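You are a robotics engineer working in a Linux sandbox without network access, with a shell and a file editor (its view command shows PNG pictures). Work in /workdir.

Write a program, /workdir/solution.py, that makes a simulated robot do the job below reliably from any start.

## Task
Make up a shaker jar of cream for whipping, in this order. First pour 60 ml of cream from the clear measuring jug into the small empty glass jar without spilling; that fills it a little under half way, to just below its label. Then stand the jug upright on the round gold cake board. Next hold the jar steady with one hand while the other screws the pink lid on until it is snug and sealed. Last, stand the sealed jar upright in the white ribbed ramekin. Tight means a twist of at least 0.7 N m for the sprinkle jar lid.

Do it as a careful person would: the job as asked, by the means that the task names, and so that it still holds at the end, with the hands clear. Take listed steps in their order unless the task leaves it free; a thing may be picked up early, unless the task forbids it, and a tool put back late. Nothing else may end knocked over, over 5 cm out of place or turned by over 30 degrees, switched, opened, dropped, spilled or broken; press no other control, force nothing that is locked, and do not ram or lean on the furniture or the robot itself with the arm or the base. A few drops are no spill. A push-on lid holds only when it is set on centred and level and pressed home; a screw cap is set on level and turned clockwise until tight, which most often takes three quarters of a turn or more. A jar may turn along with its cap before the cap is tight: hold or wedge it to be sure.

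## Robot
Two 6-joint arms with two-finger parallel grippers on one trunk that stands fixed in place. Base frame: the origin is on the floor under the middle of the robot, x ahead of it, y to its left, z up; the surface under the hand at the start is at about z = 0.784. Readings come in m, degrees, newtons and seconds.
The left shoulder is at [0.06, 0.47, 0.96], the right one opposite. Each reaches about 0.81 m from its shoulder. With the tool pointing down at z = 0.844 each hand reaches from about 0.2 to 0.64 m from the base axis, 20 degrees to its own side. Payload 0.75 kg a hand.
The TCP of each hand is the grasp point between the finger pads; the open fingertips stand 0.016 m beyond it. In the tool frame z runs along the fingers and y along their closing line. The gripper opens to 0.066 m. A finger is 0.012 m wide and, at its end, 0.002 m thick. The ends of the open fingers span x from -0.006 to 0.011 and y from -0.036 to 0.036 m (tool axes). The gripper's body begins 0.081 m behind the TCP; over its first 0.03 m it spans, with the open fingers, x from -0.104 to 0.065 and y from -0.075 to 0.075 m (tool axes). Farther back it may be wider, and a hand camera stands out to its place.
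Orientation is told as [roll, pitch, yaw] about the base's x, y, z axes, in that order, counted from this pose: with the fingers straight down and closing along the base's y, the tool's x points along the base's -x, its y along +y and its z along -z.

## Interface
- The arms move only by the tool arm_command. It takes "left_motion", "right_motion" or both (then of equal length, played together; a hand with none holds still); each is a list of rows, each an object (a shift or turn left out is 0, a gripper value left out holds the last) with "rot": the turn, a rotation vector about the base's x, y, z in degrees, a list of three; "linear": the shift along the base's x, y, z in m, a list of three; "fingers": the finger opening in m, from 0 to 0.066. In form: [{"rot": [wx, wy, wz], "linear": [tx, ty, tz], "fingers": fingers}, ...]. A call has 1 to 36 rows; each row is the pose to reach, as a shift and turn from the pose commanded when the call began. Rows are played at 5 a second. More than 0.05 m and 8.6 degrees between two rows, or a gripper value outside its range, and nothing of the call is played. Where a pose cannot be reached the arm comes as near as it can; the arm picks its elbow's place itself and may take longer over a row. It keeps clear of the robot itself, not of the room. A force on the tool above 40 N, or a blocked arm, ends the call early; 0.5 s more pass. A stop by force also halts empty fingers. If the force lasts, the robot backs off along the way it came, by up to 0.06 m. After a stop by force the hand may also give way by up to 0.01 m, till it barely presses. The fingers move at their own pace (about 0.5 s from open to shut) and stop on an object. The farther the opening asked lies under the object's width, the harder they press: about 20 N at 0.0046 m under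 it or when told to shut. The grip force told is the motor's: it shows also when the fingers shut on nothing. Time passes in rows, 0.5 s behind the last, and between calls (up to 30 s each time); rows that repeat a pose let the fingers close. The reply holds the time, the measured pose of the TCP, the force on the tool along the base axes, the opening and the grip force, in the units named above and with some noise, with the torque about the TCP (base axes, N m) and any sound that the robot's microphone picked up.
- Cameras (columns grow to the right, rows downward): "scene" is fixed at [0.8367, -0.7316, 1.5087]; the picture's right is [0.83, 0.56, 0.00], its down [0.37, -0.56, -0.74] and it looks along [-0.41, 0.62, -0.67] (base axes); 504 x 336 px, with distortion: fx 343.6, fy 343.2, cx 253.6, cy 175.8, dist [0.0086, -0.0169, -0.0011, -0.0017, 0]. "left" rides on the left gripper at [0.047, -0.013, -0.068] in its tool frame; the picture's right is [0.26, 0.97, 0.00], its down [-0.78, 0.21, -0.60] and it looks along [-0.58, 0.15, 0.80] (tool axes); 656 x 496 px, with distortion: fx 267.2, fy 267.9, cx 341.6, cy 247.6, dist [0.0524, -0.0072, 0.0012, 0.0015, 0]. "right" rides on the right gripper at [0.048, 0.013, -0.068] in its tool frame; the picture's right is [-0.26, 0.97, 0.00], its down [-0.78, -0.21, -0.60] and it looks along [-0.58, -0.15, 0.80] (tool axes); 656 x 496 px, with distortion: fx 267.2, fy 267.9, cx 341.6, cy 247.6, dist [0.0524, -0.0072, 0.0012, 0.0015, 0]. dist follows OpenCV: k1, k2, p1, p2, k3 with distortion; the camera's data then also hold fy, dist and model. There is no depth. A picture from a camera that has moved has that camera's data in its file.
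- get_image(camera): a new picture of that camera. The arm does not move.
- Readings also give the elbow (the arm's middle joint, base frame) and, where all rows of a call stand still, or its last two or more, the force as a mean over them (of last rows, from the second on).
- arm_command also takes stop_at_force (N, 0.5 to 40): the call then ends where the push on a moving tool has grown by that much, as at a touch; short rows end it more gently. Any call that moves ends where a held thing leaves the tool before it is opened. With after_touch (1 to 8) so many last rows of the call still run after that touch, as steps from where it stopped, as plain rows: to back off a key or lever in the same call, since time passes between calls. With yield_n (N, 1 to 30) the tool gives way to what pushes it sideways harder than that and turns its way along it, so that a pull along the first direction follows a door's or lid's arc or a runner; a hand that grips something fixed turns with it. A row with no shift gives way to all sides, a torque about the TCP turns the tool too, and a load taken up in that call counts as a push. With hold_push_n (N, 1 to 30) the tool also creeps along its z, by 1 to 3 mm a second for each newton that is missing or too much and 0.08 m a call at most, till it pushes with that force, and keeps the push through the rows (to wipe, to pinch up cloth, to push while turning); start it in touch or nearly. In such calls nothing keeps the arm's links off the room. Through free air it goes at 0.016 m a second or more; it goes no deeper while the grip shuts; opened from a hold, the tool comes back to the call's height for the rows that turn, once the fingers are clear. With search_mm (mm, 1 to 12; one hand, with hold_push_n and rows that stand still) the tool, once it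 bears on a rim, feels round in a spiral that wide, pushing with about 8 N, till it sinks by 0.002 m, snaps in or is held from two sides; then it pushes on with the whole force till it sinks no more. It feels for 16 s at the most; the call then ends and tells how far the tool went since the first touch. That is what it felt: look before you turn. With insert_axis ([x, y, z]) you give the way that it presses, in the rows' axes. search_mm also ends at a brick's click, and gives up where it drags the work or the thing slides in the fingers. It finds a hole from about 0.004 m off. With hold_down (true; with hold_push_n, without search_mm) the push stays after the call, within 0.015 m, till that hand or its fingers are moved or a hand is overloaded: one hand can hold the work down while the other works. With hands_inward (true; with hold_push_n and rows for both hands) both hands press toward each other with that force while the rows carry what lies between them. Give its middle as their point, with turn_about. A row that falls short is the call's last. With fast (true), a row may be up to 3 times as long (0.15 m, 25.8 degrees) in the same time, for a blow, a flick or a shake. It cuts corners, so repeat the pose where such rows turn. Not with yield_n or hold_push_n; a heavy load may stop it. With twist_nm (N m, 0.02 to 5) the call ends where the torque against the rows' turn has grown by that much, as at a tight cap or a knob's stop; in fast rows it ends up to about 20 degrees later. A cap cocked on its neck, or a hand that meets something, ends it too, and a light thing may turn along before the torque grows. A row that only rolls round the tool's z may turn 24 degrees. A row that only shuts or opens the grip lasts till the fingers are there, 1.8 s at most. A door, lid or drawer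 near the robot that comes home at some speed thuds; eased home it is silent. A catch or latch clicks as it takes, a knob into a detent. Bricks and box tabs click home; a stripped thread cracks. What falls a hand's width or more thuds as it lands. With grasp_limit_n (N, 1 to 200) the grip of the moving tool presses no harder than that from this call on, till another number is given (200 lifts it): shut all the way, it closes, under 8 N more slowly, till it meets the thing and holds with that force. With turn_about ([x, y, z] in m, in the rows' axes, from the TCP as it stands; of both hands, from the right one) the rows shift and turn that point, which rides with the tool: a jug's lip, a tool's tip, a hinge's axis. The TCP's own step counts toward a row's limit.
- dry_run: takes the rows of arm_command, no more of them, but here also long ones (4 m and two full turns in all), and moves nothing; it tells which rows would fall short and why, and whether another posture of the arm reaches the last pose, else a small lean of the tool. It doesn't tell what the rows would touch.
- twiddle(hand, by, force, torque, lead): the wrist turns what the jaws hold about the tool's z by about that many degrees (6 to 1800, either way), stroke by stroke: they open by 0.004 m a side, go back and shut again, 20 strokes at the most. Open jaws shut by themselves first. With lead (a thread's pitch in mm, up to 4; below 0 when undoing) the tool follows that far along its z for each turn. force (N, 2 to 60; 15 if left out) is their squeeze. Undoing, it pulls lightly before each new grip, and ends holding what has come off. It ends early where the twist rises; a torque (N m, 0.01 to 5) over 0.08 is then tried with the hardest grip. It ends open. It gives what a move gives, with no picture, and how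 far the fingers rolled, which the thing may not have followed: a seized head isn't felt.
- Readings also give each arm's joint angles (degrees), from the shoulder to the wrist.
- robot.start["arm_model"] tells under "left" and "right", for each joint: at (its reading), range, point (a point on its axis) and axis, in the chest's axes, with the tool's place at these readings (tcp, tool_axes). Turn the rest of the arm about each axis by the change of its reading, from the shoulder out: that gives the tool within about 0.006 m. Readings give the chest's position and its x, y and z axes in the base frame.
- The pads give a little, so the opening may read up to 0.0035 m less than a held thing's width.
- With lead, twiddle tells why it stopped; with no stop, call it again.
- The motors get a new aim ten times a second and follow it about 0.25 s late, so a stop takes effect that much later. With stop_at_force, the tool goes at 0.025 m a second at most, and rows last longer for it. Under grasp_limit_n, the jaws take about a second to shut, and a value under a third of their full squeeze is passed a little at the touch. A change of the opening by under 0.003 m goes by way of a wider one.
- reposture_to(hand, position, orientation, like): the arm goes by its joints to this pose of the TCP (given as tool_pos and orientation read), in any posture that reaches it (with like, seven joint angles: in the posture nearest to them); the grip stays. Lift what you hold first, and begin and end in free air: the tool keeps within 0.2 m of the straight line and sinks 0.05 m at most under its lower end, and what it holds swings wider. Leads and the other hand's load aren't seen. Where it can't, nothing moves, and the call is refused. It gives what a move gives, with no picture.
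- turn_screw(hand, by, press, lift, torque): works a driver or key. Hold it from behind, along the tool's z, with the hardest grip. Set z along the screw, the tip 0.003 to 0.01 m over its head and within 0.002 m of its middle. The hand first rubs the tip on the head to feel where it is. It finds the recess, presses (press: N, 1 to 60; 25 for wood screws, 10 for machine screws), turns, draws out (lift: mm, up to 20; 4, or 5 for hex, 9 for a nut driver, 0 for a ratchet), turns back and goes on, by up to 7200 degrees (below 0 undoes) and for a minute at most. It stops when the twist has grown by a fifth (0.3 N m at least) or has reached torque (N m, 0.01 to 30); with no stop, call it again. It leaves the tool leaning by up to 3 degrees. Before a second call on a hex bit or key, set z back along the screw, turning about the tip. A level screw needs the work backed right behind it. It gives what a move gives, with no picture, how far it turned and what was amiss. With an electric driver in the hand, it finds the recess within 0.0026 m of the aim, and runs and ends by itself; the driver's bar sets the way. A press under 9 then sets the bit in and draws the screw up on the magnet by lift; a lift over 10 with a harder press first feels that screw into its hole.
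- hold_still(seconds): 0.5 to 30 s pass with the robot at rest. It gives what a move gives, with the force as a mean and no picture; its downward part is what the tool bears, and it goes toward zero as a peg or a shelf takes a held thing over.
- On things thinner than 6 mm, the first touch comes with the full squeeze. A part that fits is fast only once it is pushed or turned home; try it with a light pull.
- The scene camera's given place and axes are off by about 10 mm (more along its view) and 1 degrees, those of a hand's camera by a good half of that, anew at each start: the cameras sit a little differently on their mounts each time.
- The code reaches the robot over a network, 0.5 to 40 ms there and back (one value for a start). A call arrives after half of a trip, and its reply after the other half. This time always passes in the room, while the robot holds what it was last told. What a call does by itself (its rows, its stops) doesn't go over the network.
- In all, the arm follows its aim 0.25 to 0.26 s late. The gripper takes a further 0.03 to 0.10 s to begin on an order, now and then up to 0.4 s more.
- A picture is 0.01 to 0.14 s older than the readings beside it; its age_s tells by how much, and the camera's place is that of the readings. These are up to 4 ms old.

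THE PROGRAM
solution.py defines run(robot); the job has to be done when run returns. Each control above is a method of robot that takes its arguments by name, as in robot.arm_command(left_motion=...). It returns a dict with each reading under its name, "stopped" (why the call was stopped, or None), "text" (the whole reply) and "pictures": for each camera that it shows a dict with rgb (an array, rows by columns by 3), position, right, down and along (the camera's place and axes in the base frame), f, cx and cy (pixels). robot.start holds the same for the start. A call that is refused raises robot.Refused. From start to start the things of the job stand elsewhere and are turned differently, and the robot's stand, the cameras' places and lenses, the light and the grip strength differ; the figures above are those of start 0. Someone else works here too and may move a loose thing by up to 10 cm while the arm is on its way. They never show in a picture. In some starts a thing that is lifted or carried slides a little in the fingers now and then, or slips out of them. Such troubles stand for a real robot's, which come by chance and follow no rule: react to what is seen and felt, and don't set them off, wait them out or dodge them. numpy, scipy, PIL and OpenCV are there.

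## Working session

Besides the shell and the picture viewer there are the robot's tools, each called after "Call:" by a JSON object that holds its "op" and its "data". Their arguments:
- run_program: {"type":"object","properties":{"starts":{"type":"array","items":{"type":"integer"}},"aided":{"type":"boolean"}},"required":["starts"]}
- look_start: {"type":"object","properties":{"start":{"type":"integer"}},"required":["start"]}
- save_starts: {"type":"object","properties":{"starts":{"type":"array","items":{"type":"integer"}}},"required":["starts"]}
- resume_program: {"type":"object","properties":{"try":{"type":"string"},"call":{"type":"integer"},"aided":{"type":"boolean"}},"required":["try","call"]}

Start 0 reads:
clock: 0.0
left_tool_pos: [0.2744, 0.0958, 1.0818]
left_orientation: [0.7, 0.3, 0.0]
left_force: [-0.5, 0.1, -0.4]
left_wrist_torque: [-0.05, -0.01, -0.02]
left_finger_gap: 0.0659
left_grip_force: 0.1
left_joint angles: [60.2, 15.5, 0.0, 65.2, 0.0, 100.1, 60.2]
left_elbow: [0.1281, 0.3502, 1.233]
right_tool_pos: [0.3056, -0.1795, 1.0835]
right_orientation: [-0.4, 0.4, 0.1]
right_force: [0.3, 0.1, 0.1]
right_wrist_torque: [-0.03, 0.01, 0.01]
right_finger_gap: 0.0659
right_grip_force: 0.0
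right_joint angles: [49.8, 4.7, 0.0, 79.8, 0.0, 96.2, 49.7]
right_elbow: [0.1141, -0.4058, 1.254]
chest position: [-0.0, -0.0, 0.9601]
chest axes: [[1.0, 0.0, 0.0], [0.0, 1.0, 0.0], [0.0, 0.0, 1.0]]
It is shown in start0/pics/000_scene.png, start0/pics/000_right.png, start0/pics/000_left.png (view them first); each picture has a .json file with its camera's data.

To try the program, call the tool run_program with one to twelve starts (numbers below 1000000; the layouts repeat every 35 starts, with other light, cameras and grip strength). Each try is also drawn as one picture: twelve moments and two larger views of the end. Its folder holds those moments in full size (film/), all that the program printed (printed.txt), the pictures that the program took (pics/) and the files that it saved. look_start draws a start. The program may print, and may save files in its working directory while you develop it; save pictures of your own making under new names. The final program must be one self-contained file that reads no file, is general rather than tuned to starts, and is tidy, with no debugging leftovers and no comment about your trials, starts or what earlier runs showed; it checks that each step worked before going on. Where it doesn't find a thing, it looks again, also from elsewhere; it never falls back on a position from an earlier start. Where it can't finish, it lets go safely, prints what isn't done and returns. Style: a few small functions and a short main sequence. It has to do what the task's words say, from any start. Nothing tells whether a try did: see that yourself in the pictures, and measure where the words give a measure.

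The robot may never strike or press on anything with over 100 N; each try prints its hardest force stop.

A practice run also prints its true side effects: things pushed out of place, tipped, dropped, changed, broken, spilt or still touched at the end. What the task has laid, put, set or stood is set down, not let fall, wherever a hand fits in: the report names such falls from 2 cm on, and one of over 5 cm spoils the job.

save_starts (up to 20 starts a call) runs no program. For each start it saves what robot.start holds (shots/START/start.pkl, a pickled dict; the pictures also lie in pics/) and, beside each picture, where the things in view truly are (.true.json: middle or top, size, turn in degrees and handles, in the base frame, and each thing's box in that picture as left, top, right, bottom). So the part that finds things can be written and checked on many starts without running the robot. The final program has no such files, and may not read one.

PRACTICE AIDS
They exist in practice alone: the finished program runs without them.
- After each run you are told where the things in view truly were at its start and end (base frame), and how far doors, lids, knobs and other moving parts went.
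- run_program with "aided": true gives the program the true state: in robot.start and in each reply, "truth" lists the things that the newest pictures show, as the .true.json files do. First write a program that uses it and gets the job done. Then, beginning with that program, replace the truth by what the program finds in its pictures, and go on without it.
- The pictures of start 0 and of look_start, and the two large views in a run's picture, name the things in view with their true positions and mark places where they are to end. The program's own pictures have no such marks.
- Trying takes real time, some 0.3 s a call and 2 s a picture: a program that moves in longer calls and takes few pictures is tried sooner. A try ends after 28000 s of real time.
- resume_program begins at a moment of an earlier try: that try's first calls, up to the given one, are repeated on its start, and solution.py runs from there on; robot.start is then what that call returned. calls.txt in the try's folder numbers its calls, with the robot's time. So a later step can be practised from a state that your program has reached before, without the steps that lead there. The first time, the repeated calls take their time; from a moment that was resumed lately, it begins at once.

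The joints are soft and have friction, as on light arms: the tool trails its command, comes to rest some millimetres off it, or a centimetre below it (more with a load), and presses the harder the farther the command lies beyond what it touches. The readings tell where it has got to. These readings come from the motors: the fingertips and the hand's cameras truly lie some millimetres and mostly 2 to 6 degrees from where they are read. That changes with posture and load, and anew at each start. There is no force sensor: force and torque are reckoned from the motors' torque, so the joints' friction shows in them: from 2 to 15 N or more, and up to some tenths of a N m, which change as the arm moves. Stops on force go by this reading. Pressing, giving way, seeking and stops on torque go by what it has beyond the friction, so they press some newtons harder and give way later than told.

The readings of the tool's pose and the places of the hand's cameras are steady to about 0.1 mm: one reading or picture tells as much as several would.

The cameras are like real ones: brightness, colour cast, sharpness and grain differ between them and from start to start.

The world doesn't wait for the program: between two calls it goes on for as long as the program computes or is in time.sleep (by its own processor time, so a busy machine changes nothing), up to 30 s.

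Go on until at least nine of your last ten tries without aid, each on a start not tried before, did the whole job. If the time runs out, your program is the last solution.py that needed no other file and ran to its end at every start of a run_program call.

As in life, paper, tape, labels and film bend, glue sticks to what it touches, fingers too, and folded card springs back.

```bash
cd /workdir; ls -laR . | head -50; cat start0/pics/*.json; nproc; free -g; python3 -c "import cv2, scipy, numpy; print(cv2.__version__, scipy.__version__, numpy.__version__)"; pip list 2>/dev/null | head -100
```

```text
.:
total 16
drwxr-xr-x  4 agent agent 4096 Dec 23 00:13 .
drwxr-xr-x 22 root  root  4096 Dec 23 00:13 ..
drwxr-xr-x  2 agent agent 4096 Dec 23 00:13 pics
drwxr-xr-x  3 agent agent 4096 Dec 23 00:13 start0

./pics:
total 8
drwxr-xr-x 2 agent agent 4096 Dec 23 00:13 .
drwxr-xr-x 4 agent agent 4096 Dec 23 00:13 ..

./start0:
total 12
drwxr-xr-x 3 agent agent 4096 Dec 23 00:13 .
drwxr-xr-x 4 agent agent 4096 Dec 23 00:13 ..
drwxr-xr-x 2 agent agent 4096 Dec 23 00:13 pics

./start0/pics:
total 1068
drwxr-xr-x 2 agent agent   4096 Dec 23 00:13 .
drwxr-xr-x 3 agent agent   4096 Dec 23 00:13 ..
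-rw-r--r-- 1 agent agent    275 Jan  1  1970 000_left.json
-rw-r--r-- 1 agent agent 385211 Jan  1  1970 000_left.png
-rw-r--r-- 1 agent agent    275 Jan  1  1970 000_right.json
-rw-r--r-- 1 agent agent 463797 Jan  1  1970 000_right.png
-rw-r--r-- 1 agent agent    275 Jan  1  1970 000_scene.json
-rw-r--r-- 1 agent agent 216136 Jan  1  1970 000_scene.png
{"position": [0.2267, 0.0818, 1.1502], "right": [-0.2567, 0.9664, 0.0139], "down": [0.779, 0.1984, 0.5949], "along": [0.5721, 0.1635, -0.8037], "f": 267.2, "cx": 341.6, "cy": 247.6, "fy": 267.9, "dist": [0.0524, -0.0072, 0.0012, 0.0015, 0], "model": "radial", "age_s": 0.085}{"position": [0.2581, -0.1671, 1.1522], "right": [0.2535, 0.9673, -0.0076], "down": [0.78, -0.1998, 0.593], "along": [0.572, -0.1562, -0.8052], "f": 267.2, "cx": 341.6, "cy": 247.6, "fy": 267.9, "dist": [0.0524, -0.0072, 0.0012, 0.0015, 0], "model": "radial", "age_s": 0.087}{"position": [0.8367, -0.7316, 1.5087], "right": [0.83, 0.5577, 0.0], "down": [0.3729, -0.555, -0.7436], "along": [-0.4147, 0.6172, -0.6686], "f": 343.6, "cx": 253.6, "cy": 175.8, "fy": 343.2, "dist": [0.0086, -0.0169, -0.0011, -0.0017, 0], "model": "radial", "age_s": 0.084}2
               total        used        free      shared  buff/cache   available
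Mem:               3           0           3           0           0           3
Swap:              0           0           0
4.12.0 1.16.1 2.3.5
```

View /workdir/start0/pics/000_scene.png

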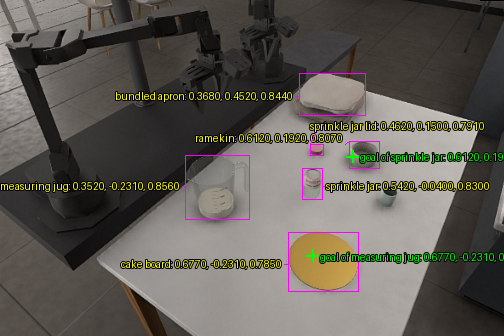

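View /workdir/start0/pics/000_right.png

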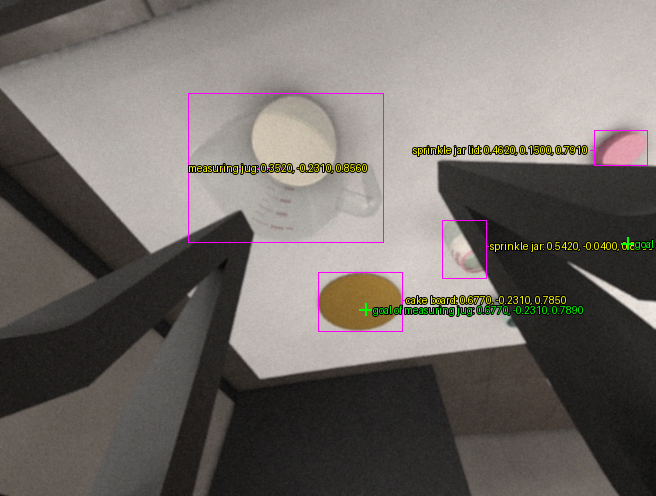

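View /workdir/start0/pics/000_left.png

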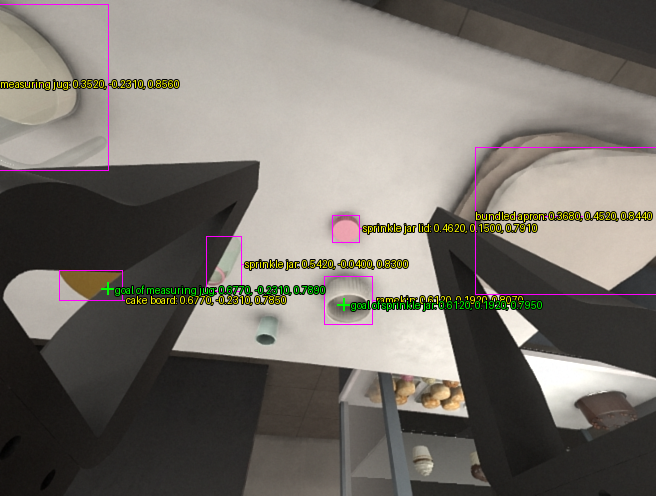

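Call:
{"op": "save_starts", "data": {"starts": [0,1,2,3,4,5,6,7,8,9,10,11,12,13,14,15,16,17,18,19]}}

```text
shots/0: start.pkl, pics/000_scene.true.json, pics/000_right.true.json, pics/000_left.true.json
shots/1: start.pkl, pics/000_scene.true.json, pics/000_right.true.json, pics/000_left.true.json
shots/2: start.pkl, pics/000_scene.true.json, pics/000_right.true.json, pics/000_left.true.json
shots/3: start.pkl, pics/000_scene.true.json, pics/000_right.true.json, pics/000_left.true.json
shots/4: start.pkl, pics/000_scene.true.json, pics/000_right.true.json, pics/000_left.true.json
shots/5: start.pkl, pics/000_scene.true.json, pics/000_right.true.json, pics/000_left.true.json
shots/6: start.pkl, pics/000_scene.true.json, pics/000_right.true.json, pics/000_left.true.json
shots/7: start.pkl, pics/000_scene.true.json, pics/000_right.true.json, pics/000_left.true.json
shots/8: start.pkl, pics/000_scene.true.json, pics/000_right.true.json, pics/000_left.true.json
shots/9: start.pkl, pics/000_scene.true.json, pics/000_right.true.json, pics/000_left.true.json
shots/10: start.pkl, pics/000_scene.true.json, pics/000_right.true.json, pics/000_left.true.json
shots/11: start.pkl, pics/000_scene.true.json, pics/000_right.true.json, pics/000_left.true.json
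shots/12: start.pkl, pics/000_scene.true.json, pics/000_right.true.json, pics/000_left.true.json
shots/13: start.pkl, pics/000_scene.true.json, pics/000_right.true.json, pics/000_left.true.json
shots/14: start.pkl, pics/000_scene.true.json, pics/000_right.true.json, pics/000_left.true.json
shots/15: start.pkl, pics/000_scene.true.json, pics/000_right.true.json, pics/000_left.true.json
shots/16: start.pkl, pics/000_scene.true.json, pics/000_right.true.json, pics/000_left.true.json
shots/17: start.pkl, pics/000_scene.true.json, pics/000_right.true.json, pics/000_left.true.json
shots/18: start.pkl, pics/000_scene.true.json, pics/000_right.true.json, pics/000_left.true.json
shots/19: start.pkl, pics/000_scene.true.json, pics/000_right.true.json, pics/000_left.true.json
```

```bash
cd /workdir; cat shots/0/pics/000_scene.true.json; echo; ls shots/0/pics; python3 -c "
import pickle
d=pickle.load(open('shots/0/start.pkl','rb'))
for k,v in d.items():
    if k=='pictures':
        for c,p in v.items(): print(c,{a:(b if a!='rgb' else b.shape) for a,b in p.items()})
    else: print(k,':',v)
"
```

```text
{"time_s": 0.0, "things": [{"name": "measuring jug", "centre": [0.352, -0.231, 0.856], "size": [0.173, 0.12, 0.145], "yaw": 57.0, "tilt": 0, "foot_top_z": [0.784, 0.929], "handles": [[0.395, -0.163, 0.863]], "box": [185, 155, 249, 219]}, {"name": "sprinkle jar", "centre": [0.542, -0.04, 0.83], "size": [0.052, 0.052, 0.093], "yaw": 31.0, "tilt": 0, "foot_top_z": [0.784, 0.877], "box": [302, 168, 322, 199]}, {"name": "cake board", "centre": [0.677, -0.231, 0.785], "size": [0.17, 0.17, 0.003], "yaw": -110.0, "tilt": 0, "foot_top_z": [0.784, 0.786], "box": [288, 232, 358, 291]}, {"name": "ramekin", "centre": [0.612, 0.192, 0.807], "size": [0.09, 0.088, 0.046], "yaw": 134.0, "tilt": 0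, "foot_top_z": [0.784, 0.83], "box": [349, 141, 379, 168]}, {"name": "sprinkle jar lid", "centre": [0.462, 0.15, 0.791], "size": [0.044, 0.044, 0.015], "yaw": -90.0, "tilt": 0, "foot_top_z": [0.784, 0.799], "box": [310, 144, 323, 155]}, {"name": "bundled apron", "centre": [0.368, 0.452, 0.844], "size": [0.274, 0.232, 0.045], "yaw": -82.0, "tilt": 2, "foot_top_z": [0.81, 0.877], "box": [299, 73, 365, 115]}]}
000_left.json
000_left.png
000_left.true.json
000_right.json
000_right.png
000_right.true.json
000_scene.json
000_scene.png
000_scene.true.json
stopped : None
text : clock: 0.0
left_tool_pos: [0.2744, 0.0958, 1.0818]
left_orientation: [0.7, 0.3, 0.0]
left_force: [-0.5, 0.1, -0.4]
left_wrist_torque: [-0.05, -0.01, -0.02]
left_finger_gap: 0.0659
left_grip_force: 0.1
left_joint angles: [60.2, 15.5, 0.0, 65.2, 0.0, 100.1, 60.2]
left_elbow: [0.1281, 0.3502, 1.233]
right_tool_pos: [0.3056, -0.1795, 1.0835]
right_orientation: [-0.4, 0.4, 0.1]
right_force: [0.3, 0.1, 0.1]
right_wrist_torque: [-0.03, 0.01, 0.01]
right_finger_gap: 0.0659
right_grip_force: 0.0
right_joint angles: [49.8, 4.7, 0.0, 79.8, 0.0, 96.2, 49.7]
right_elbow: [0.1141, -0.4058, 1.254]
chest position: [-0.0, -0.0, 0.9601]
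chest axes: [[1.0, 0.0, 0.0], [0.0, 1.0, 0.0], [0.0, 0.0, 1.0]]
clock : 0.0
left_tool_pos : [0.2744, 0.0958, 1.0818]
left_orientation : [0.7, 0.3, 0.0]
left_force : [-0.5, 0.1, -0.4]
left_wrist_torque : [-0.05, -0.01, -0.02]
left_finger_gap : 0.0659
left_grip_force : 0.1
left_joint angles : [60.2, 15.5, 0.0, 65.2, 0.0, 100.1, 60.2]
left_elbow : [0.1281, 0.3502, 1.233]
right_tool_pos : [0.3056, -0.1795, 1.0835]
right_orientation : [-0.4, 0.4, 0.1]
right_force : [0.3, 0.1, 0.1]
right_wrist_torque : [-0.03, 0.01, 0.01]
right_finger_gap : 0.0659
right_grip_force : 0.0
right_joint angles : [49.8, 4.7, 0.0, 79.8, 0.0, 96.2, 49.7]
right_elbow : [0.1141, -0.4058, 1.254]
chest position : [-0.0, -0.0, 0.9601]
chest axes : [[1.0, 0.0, 0.0], [0.0, 1.0, 0.0], [0.0, 0.0, 1.0]]
scene {'position': array([ 0.8367, -0.7316,  1.5087]), 'right': array([0.83  , 0.5577, 0.    ]), 'down': array([ 0.3729, -0.555 , -0.7436]), 'along': array([-0.4147,  0.6172, -0.6686]), 'f': 343.6, 'cx': 253.6, 'cy': 175.8, 'fy': 343.2, 'dist': array([ 0.0086, -0.0169, -0.0011, -0.0017,  0.    ]), 'model': 'radial', 'age_s': 0.084, 'rgb': (336, 504, 3)}
right {'position': array([ 0.2581, -0.1671,  1.1522]), 'right': array([ 0.2535,  0.9673, -0.0076]), 'down': array([ 0.78  , -0.1998,  0.593 ]), 'along': array([ 0.572 , -0.1562, -0.8052]), 'f': 267.2, 'cx': 341.6, 'cy': 247.6, 'fy': 267.9, 'dist': array([ 0.0524, -0.0072,  0.0012,  0.0015,  0.    ]), 'model': 'radial', 'age_s': 0.087, 'rgb': (496, 656, 3)}
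left {'position': array([0.2267, 0.0818, 1.1502]), 'right': array([-0.2567,  0.9664,  0.0139]), 'down': array([0.779 , 0.1984, 0.5949]), 'along': array([ 0.5721,  0.1635, -0.8037]), 'f': 267.2, 'cx': 341.6, 'cy': 247.6, 'fy': 267.9, 'dist': array([ 0.0524, -0.0072,  0.0012,  0.0015,  0.    ]), 'model': 'radial', 'age_s': 0.085, 'rgb': (496, 656, 3)}
arm_model : {'left': {'at': [60.21, 15.54, 0.01, 65.15, 0.01, 100.07, 60.17], 'range': [[-175.0, 175.0], [-104.0, 70.0], [0.0, 0.0], [2.0, 178.0], [-175.0, 175.0], [-105.0, 126.0], [-175.0, 175.0]], 'point': [[0.06, 0.47, -0.048], [0.06, 0.47, 0.0], [0.06, 0.47, 0.0], [0.1284, 0.3505, 0.2731], [0.2265, 0.1792, 0.3054], [0.2755, 0.0935, 0.3216], [0.2748, 0.0947, 0.2169]], 'axis': [[0.0, 0.0, -1.0], [0.8679, 0.4968, 0.0], [0.0, 0.0, 0.0], [0.8679, 0.4968, 0.0], [-0.4902, 0.8564, -0.1618], [0.8679, 0.4968, -0.0002], [0.0068, -0.0114, 0.9999]], 'slides': [False, False, False, False, False, False, False], 'tcp': [0.2742, 0.0958, 0.1219], 'tool_axes': [[-1.0, -0.0001, 0.006], [0.0, 0.9999, 0.0114], [-0.006, 0.0114, -0.9999]]}, 'right': {'at': [49.79, 4.66, 0.0, 79.78, 0.04, 96.16, 49.65], 'range': [[-175.0, 175.0], [-104.0, 70.0], [0.0, 0.0], [2.0, 178.0], [-175.0, 175.0], [-105.0, 126.0], [-175.0, 175.0]], 'point': [[0.06, -0.47, -0.0481], [0.06, -0.47, 0.0], [0.06, -0.47, 0.0], [0.1141, -0.406, 0.2942], [0.2426, -0.254, 0.3135], [0.3068, -0.178, 0.3232], [0.3061, -0.1788, 0.2185]], 'axis': [[0.0, 0.0, 1.0], [-0.7637, 0.6456, 0.0], [0.0, 0.0, 0.0], [-0.7637, 0.6456, 0.0], [0.6426, 0.7601, 0.0968], [-0.7637, 0.6456, 0.0006], [-0.0073, -0.0077, -0.9999]], 'slides': [False, False, False, False, False, False, False], 'tcp': [0.3055, -0.1796, 0.1235], 'tool_axes': [[-1.0, -0.0016, 0.0065], [-0.0017, 1.0, -0.0077], [-0.0065, -0.0077, -0.9999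]]}}
```

Call:
{"op": "save_starts", "data": {"starts": [20,21,22,23,24,25,26,27,28,29,30,31,32,33,34,35,36,37,38,39]}}

```text
shots/20: start.pkl, pics/000_scene.true.json, pics/000_right.true.json, pics/000_left.true.json
shots/21: start.pkl, pics/000_scene.true.json, pics/000_right.true.json, pics/000_left.true.json
shots/22: start.pkl, pics/000_scene.true.json, pics/000_right.true.json, pics/000_left.true.json
shots/23: start.pkl, pics/000_scene.true.json, pics/000_right.true.json, pics/000_left.true.json
shots/24: start.pkl, pics/000_scene.true.json, pics/000_right.true.json, pics/000_left.true.json
shots/25: start.pkl, pics/000_scene.true.json, pics/000_right.true.json, pics/000_left.true.json
shots/26: start.pkl, pics/000_scene.true.json, pics/000_right.true.json, pics/000_left.true.json
shots/27: start.pkl, pics/000_scene.true.json, pics/000_right.true.json, pics/000_left.true.json
shots/28: start.pkl, pics/000_scene.true.json, pics/000_right.true.json, pics/000_left.true.json
shots/29: start.pkl, pics/000_scene.true.json, pics/000_right.true.json, pics/000_left.true.json
shots/30: start.pkl, pics/000_scene.true.json, pics/000_right.true.json, pics/000_left.true.json
shots/31: start.pkl, pics/000_scene.true.json, pics/000_right.true.json, pics/000_left.true.json
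shots/32: start.pkl, pics/000_scene.true.json, pics/000_right.true.json, pics/000_left.true.json
shots/33: start.pkl, pics/000_scene.true.json, pics/000_right.true.json, pics/000_left.true.json
shots/34: start.pkl, pics/000_scene.true.json, pics/000_right.true.json, pics/000_left.true.json
shots/35: start.pkl, pics/000_scene.true.json, pics/000_right.true.json, pics/000_left.true.json
shots/36: start.pkl, pics/000_scene.true.json, pics/000_right.true.json, pics/000_left.true.json
shots/37: start.pkl, pics/000_scene.true.json, pics/000_right.true.json, pics/000_left.true.json
shots/38: start.pkl, pics/000_scene.true.json, pics/000_right.true.json, pics/000_left.true.json
shots/39: start.pkl, pics/000_scene.true.json, pics/000_right.true.json, pics/000_left.true.json
```

```bash
cd /workdir; mkdir -p tmp; cat > lay.py <<'E'
import pickle,json,glob,numpy as np,cv2,sys
ims=[]
for s in range(40):
    d=pickle.load(open(f'shots/{s}/start.pkl','rb'))
    th={}
    for c in ('left','right','scene'):
        for t in json.load(open(f'shots/{s}/pics/000_{c}.true.json'))['things']: th[t['name']]=t
    j=th['measuring jug']
    print(s,'jug',j['centre'][:2],j['yaw'],j['size'],j['foot_top_z'],'jar',th['sprinkle jar']['centre'][:2],'lid',th['sprinkle jar lid']['centre'][:2],'ram',th['ramekin']['centre'][:2],'board',th['cake board']['centre'][:2],'cam',d['pictures']['scene']['position'],[k for k in th if k not in ('measuring jug','sprinkle jar','sprinkle jar lid','ramekin','cake board')])
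    ims.append(d['pictures']['scene']['rgb'])
print(set(i.shape for i in ims))
for k in range(3):
    rows=[np.hstack(ims[k*12+r*3:k*12+r*3+3]) for r in range(4)]
    cv2.imwrite(f'tmp/m{k}.png',np.vstack(rows)[...,::-1])
E
python3 lay.py
```

```text
0 jug [0.352, -0.231] 57.0 [0.173, 0.12, 0.145] [0.784, 0.929] jar [0.542, -0.04] lid [0.462, 0.15] ram [0.612, 0.192] board [0.677, -0.231] cam [ 0.8367 -0.7316  1.5087] ['bundled apron']
1 jug [0.347, -0.243] 63.0 [0.173, 0.12, 0.145] [0.784, 0.929] jar [0.332, 0.043] lid [0.4, 0.056] ram [0.553, 0.003] board [0.631, -0.194] cam [ 0.9397 -0.6905  1.9468] ['bundled apron']
2 jug [0.282, -0.113] 98.0 [0.173, 0.12, 0.145] [0.784, 0.929] jar [0.23, 0.11] lid [0.311, 0.15] ram [0.414, 0.116] board [0.464, -0.157] cam [ 0.8206 -0.3581  1.5957] ['bundled apron', 'candle cup']
3 jug [0.371, -0.271] 22.0 [0.173, 0.12, 0.145] [0.784, 0.929] jar [0.268, 0.02] lid [0.4, 0.099] ram [0.532, 0.012] board [0.694, -0.139] cam [ 1.3123 -0.4844  1.7785] ['bundled apron']
4 jug [0.287, -0.356] -173.0 [0.173, 0.12, 0.145] [0.784, 0.929] jar [0.323, -0.03] lid [0.324, 0.05] ram [0.426, 0.001] board [0.523, -0.31] cam [ 0.7111 -0.779   1.5256] ['bundled apron', 'candle cup']
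5 jug [0.371, -0.16] 24.0 [0.173, 0.12, 0.145] [0.784, 0.929] jar [0.413, 0.04] lid [0.4, 0.182] ram [0.619, 0.219] board [0.614, -0.182] cam [ 0.8569 -0.3023  1.7438] ['bundled apron']
6 jug [0.292, -0.104] -8.0 [0.173, 0.12, 0.145] [0.784, 0.929] jar [0.336, 0.073] lid [0.4, 0.215] ram [0.558, 0.105] board [0.525, -0.127] cam [ 0.9357 -0.2334  1.608 ] ['bundled apron']
7 jug [0.28, -0.205] -76.0 [0.173, 0.12, 0.145] [0.784, 0.929] jar [0.281, 0.018] lid [0.285, 0.1] ram [0.383, 0.005] board [0.554, -0.195] cam [ 0.9821 -0.3258  1.562 ] ['bundled apron', 'candle cup']
8 jug [0.286, -0.151] -53.0 [0.173, 0.12, 0.145] [0.784, 0.929] jar [0.228, 0.027] lid [0.296, 0.15] ram [0.473, 0.068] board [0.499, -0.114] cam [ 0.7934 -0.3736  1.608 ] ['bundled apron', 'candle cup']
9 jug [0.371, -0.361] -88.0 [0.173, 0.12, 0.145] [0.784, 0.929] jar [0.449, -0.15] lid [0.4, -0.005] ram [0.569, 0.042] board [0.605, -0.369] cam [ 1.074  -0.4808  1.5782] []
10 jug [0.295, -0.352] 80.0 [0.173, 0.12, 0.145] [0.784, 0.929] jar [0.421, -0.123] lid [0.4, -0.011] ram [0.517, -0.051] board [0.679, -0.28] cam [ 0.9817 -0.2365  1.7131] ['bundled apron']
11 jug [0.267, -0.072] 8.0 [0.173, 0.12, 0.145] [0.784, 0.929] jar [0.308, 0.072] lid [0.4, 0.227] ram [0.587, 0.204] board [0.598, -0.096] cam [ 1.0253 -0.0704  1.5772] ['bundled apron']
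12 jug [0.286, -0.301] -126.0 [0.173, 0.12, 0.145] [0.784, 0.929] jar [0.447, -0.155] lid [0.4, -0.025] ram [0.56, 0.025] board [0.574, -0.336] cam [ 0.8773 -0.2621  1.736 ] ['bundled apron']
13 jug [0.31, -0.177] 46.0 [0.173, 0.12, 0.145] [0.784, 0.929] jar [0.267, 0.002] lid [0.4, 0.115] ram [0.607, 0.156] board [0.595, -0.225] cam [ 0.9294 -0.2886  1.6974] []
14 jug [0.292, -0.193] -149.0 [0.173, 0.12, 0.145] [0.784, 0.929] jar [0.315, 0.157] lid [0.4, 0.168] ram [0.635, 0.164] board [0.638, -0.114] cam [ 0.892  -0.1637  1.7086] []
15 jug [0.354, -0.254] -53.0 [0.173, 0.12, 0.145] [0.784, 0.929] jar [0.284, -0.061] lid [0.388, 0.05] ram [0.551, -0.043] board [0.619, -0.325] cam [ 0.7211 -0.8247  1.5848] ['bundled apron']
16 jug [0.395, -0.252] -144.0 [0.173, 0.12, 0.145] [0.784, 0.929] jar [0.424, -0.007] lid [0.4, 0.105] ram [0.61, 0.111] board [0.647, -0.226] cam [ 0.9034 -0.4401  1.6557] ['bundled apron']
17 jug [0.45, -0.189] 85.0 [0.173, 0.12, 0.145] [0.784, 0.929] jar [0.359, 0.085] lid [0.495, 0.1] ram [0.602, 0.02] board [0.699, -0.303] cam [ 0.7645 -0.6246  1.7429] ['bundled apron']
18 jug [0.373, -0.188] 180.0 [0.173, 0.12, 0.145] [0.784, 0.929] jar [0.397, -0.031] lid [0.4, 0.097] ram [0.635, 0.102] board [0.645, -0.133] cam [0.8599 0.3347 1.6447] ['bundled apron']
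19 jug [0.374, -0.25] 158.0 [0.173, 0.12, 0.145] [0.784, 0.929] jar [0.294, 0.056] lid [0.449, 0.15] ram [0.428, 0.065] board [0.612, -0.205] cam [ 0.7198 -0.5707  1.6872] ['bundled apron']
20 jug [0.335, -0.21] 92.0 [0.173, 0.12, 0.145] [0.784, 0.929] jar [0.299, -0.026] lid [0.34, 0.05] ram [0.54, -0.037] board [0.545, -0.238] cam [0.7291 0.3032 1.6239] ['bundled apron', 'candle cup']
21 jug [0.413, -0.315] -67.0 [0.173, 0.12, 0.145] [0.784, 0.929] jar [0.517, -0.084] lid [0.4, 0.015] ram [0.56, 0.046] board [0.668, -0.322] cam [1.0007 0.0384 1.7066] ['bundled apron']
22 jug [0.296, -0.251] 5.0 [0.173, 0.12, 0.145] [0.784, 0.929] jar [0.282, -0.059] lid [0.32, 0.05] ram [0.488, -0.021] board [0.582, -0.248] cam [ 0.8591 -0.4145  1.6888] ['bundled apron', 'candle cup']
23 jug [0.354, -0.095] 108.0 [0.173, 0.12, 0.145] [0.784, 0.929] jar [0.558, 0.058] lid [0.45, 0.119] ram [0.611, 0.194] board [0.665, -0.108] cam [ 0.275  -0.9806  1.703 ] ['bundled apron']
24 jug [0.421, -0.248] 10.0 [0.173, 0.12, 0.145] [0.784, 0.929] jar [0.612, 0.057] lid [0.539, 0.1] ram [0.616, -0.05] board [0.713, -0.28] cam [1.0116 0.2489 1.6373] ['bundled apron']
25 jug [0.277, -0.134] -67.0 [0.173, 0.12, 0.145] [0.784, 0.929] jar [0.34, 0.16] lid [0.4, 0.168] ram [0.553, 0.098] board [0.603, -0.21] cam [ 0.8194 -0.6023  1.6126] ['bundled apron']
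26 jug [0.278, -0.197] 84.0 [0.173, 0.12, 0.145] [0.784, 0.929] jar [0.366, 0.02] lid [0.331, 0.1] ram [0.53, 0.107] board [0.471, -0.153] cam [0.9526 0.0038 1.5345] ['bundled apron', 'candle cup']
27 jug [0.4, -0.224] -24.0 [0.173, 0.12, 0.145] [0.784, 0.929] jar [0.322, 0.076] lid [0.438, 0.1] ram [0.604, 0.156] board [0.695, -0.175] cam [ 0.2998 -0.7368  1.6185] ['bundled apron']
28 jug [0.276, -0.286] -20.0 [0.173, 0.12, 0.145] [0.784, 0.929] jar [0.52, -0.098] lid [0.4, 0.029] ram [0.543, 0.031] board [0.671, -0.303] cam [ 0.9979 -0.8329  1.9347] []
29 jug [0.495, -0.234] -67.0 [0.173, 0.12, 0.145] [0.784, 0.929] jar [0.443, 0.11] lid [0.534, 0.1] ram [0.599, -0.017] board [0.716, -0.262] cam [0.5778 0.496  1.6594] ['bundled apron']
30 jug [0.327, -0.157] -150.0 [0.173, 0.12, 0.145] [0.784, 0.929] jar [0.369, 0.047] lid [0.45, 0.198] ram [0.511, 0.102] board [0.636, -0.152] cam [0.7134 0.451  1.7035] ['bundled apron']
31 jug [0.289, -0.267] -68.0 [0.173, 0.12, 0.145] [0.784, 0.929] jar [0.269, -0.061] lid [0.314, 0.05] ram [0.485, 0.025] board [0.524, -0.226] cam [ 0.9167 -0.1769  1.6169] ['bundled apron', 'candle cup']
32 jug [0.341, -0.347] 114.0 [0.173, 0.12, 0.145] [0.784, 0.929] jar [0.374, -0.068] lid [0.4, -0.001] ram [0.54, -0.103] board [0.615, -0.348] cam [ 0.7319 -0.7694  1.5812] ['bundled apron']
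33 jug [0.421, -0.215] -122.0 [0.173, 0.12, 0.145] [0.784, 0.929] jar [0.237, -0.105] lid [0.4, 0.038] ram [0.491, 0.104] board [0.653, -0.256] cam [1.1126 0.1601 1.5652] []
34 jug [0.365, -0.117] 169.0 [0.173, 0.12, 0.145] [0.784, 0.929] jar [0.394, 0.028] lid [0.4, 0.139] ram [0.562, 0.16] board [0.625, -0.228] cam [1.1554 0.0171 1.5123] ['bundled apron']
35 jug [0.352, -0.231] 57.0 [0.173, 0.12, 0.145] [0.784, 0.929] jar [0.542, -0.04] lid [0.462, 0.15] ram [0.612, 0.192] board [0.677, -0.231] cam [ 1.0835 -0.4142  1.5839] []
36 jug [0.347, -0.243] 63.0 [0.173, 0.12, 0.145] [0.784, 0.929] jar [0.332, 0.043] lid [0.4, 0.056] ram [0.553, 0.003] board [0.631, -0.194] cam [ 1.0534 -0.9635  2.2042] ['bundled apron']
37 jug [0.282, -0.113] 98.0 [0.173, 0.12, 0.145] [0.784, 0.929] jar [0.23, 0.11] lid [0.311, 0.15] ram [0.414, 0.116] board [0.464, -0.157] cam [0.8398 0.0775 1.6497] ['bundled apron', 'candle cup']
38 jug [0.371, -0.271] 22.0 [0.173, 0.12, 0.145] [0.784, 0.929] jar [0.268, 0.02] lid [0.4, 0.099] ram [0.532, 0.012] board [0.694, -0.139] cam [ 0.9334 -0.1294  1.7299] []
39 jug [0.287, -0.356] -173.0 [0.173, 0.12, 0.145] [0.784, 0.929] jar [0.323, -0.03] lid [0.324, 0.05] ram [0.426, 0.001] board [0.523, -0.31] cam [ 0.747  -0.5416  1.6949] ['bundled apron', 'candle cup']
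{(336, 504, 3)}
```

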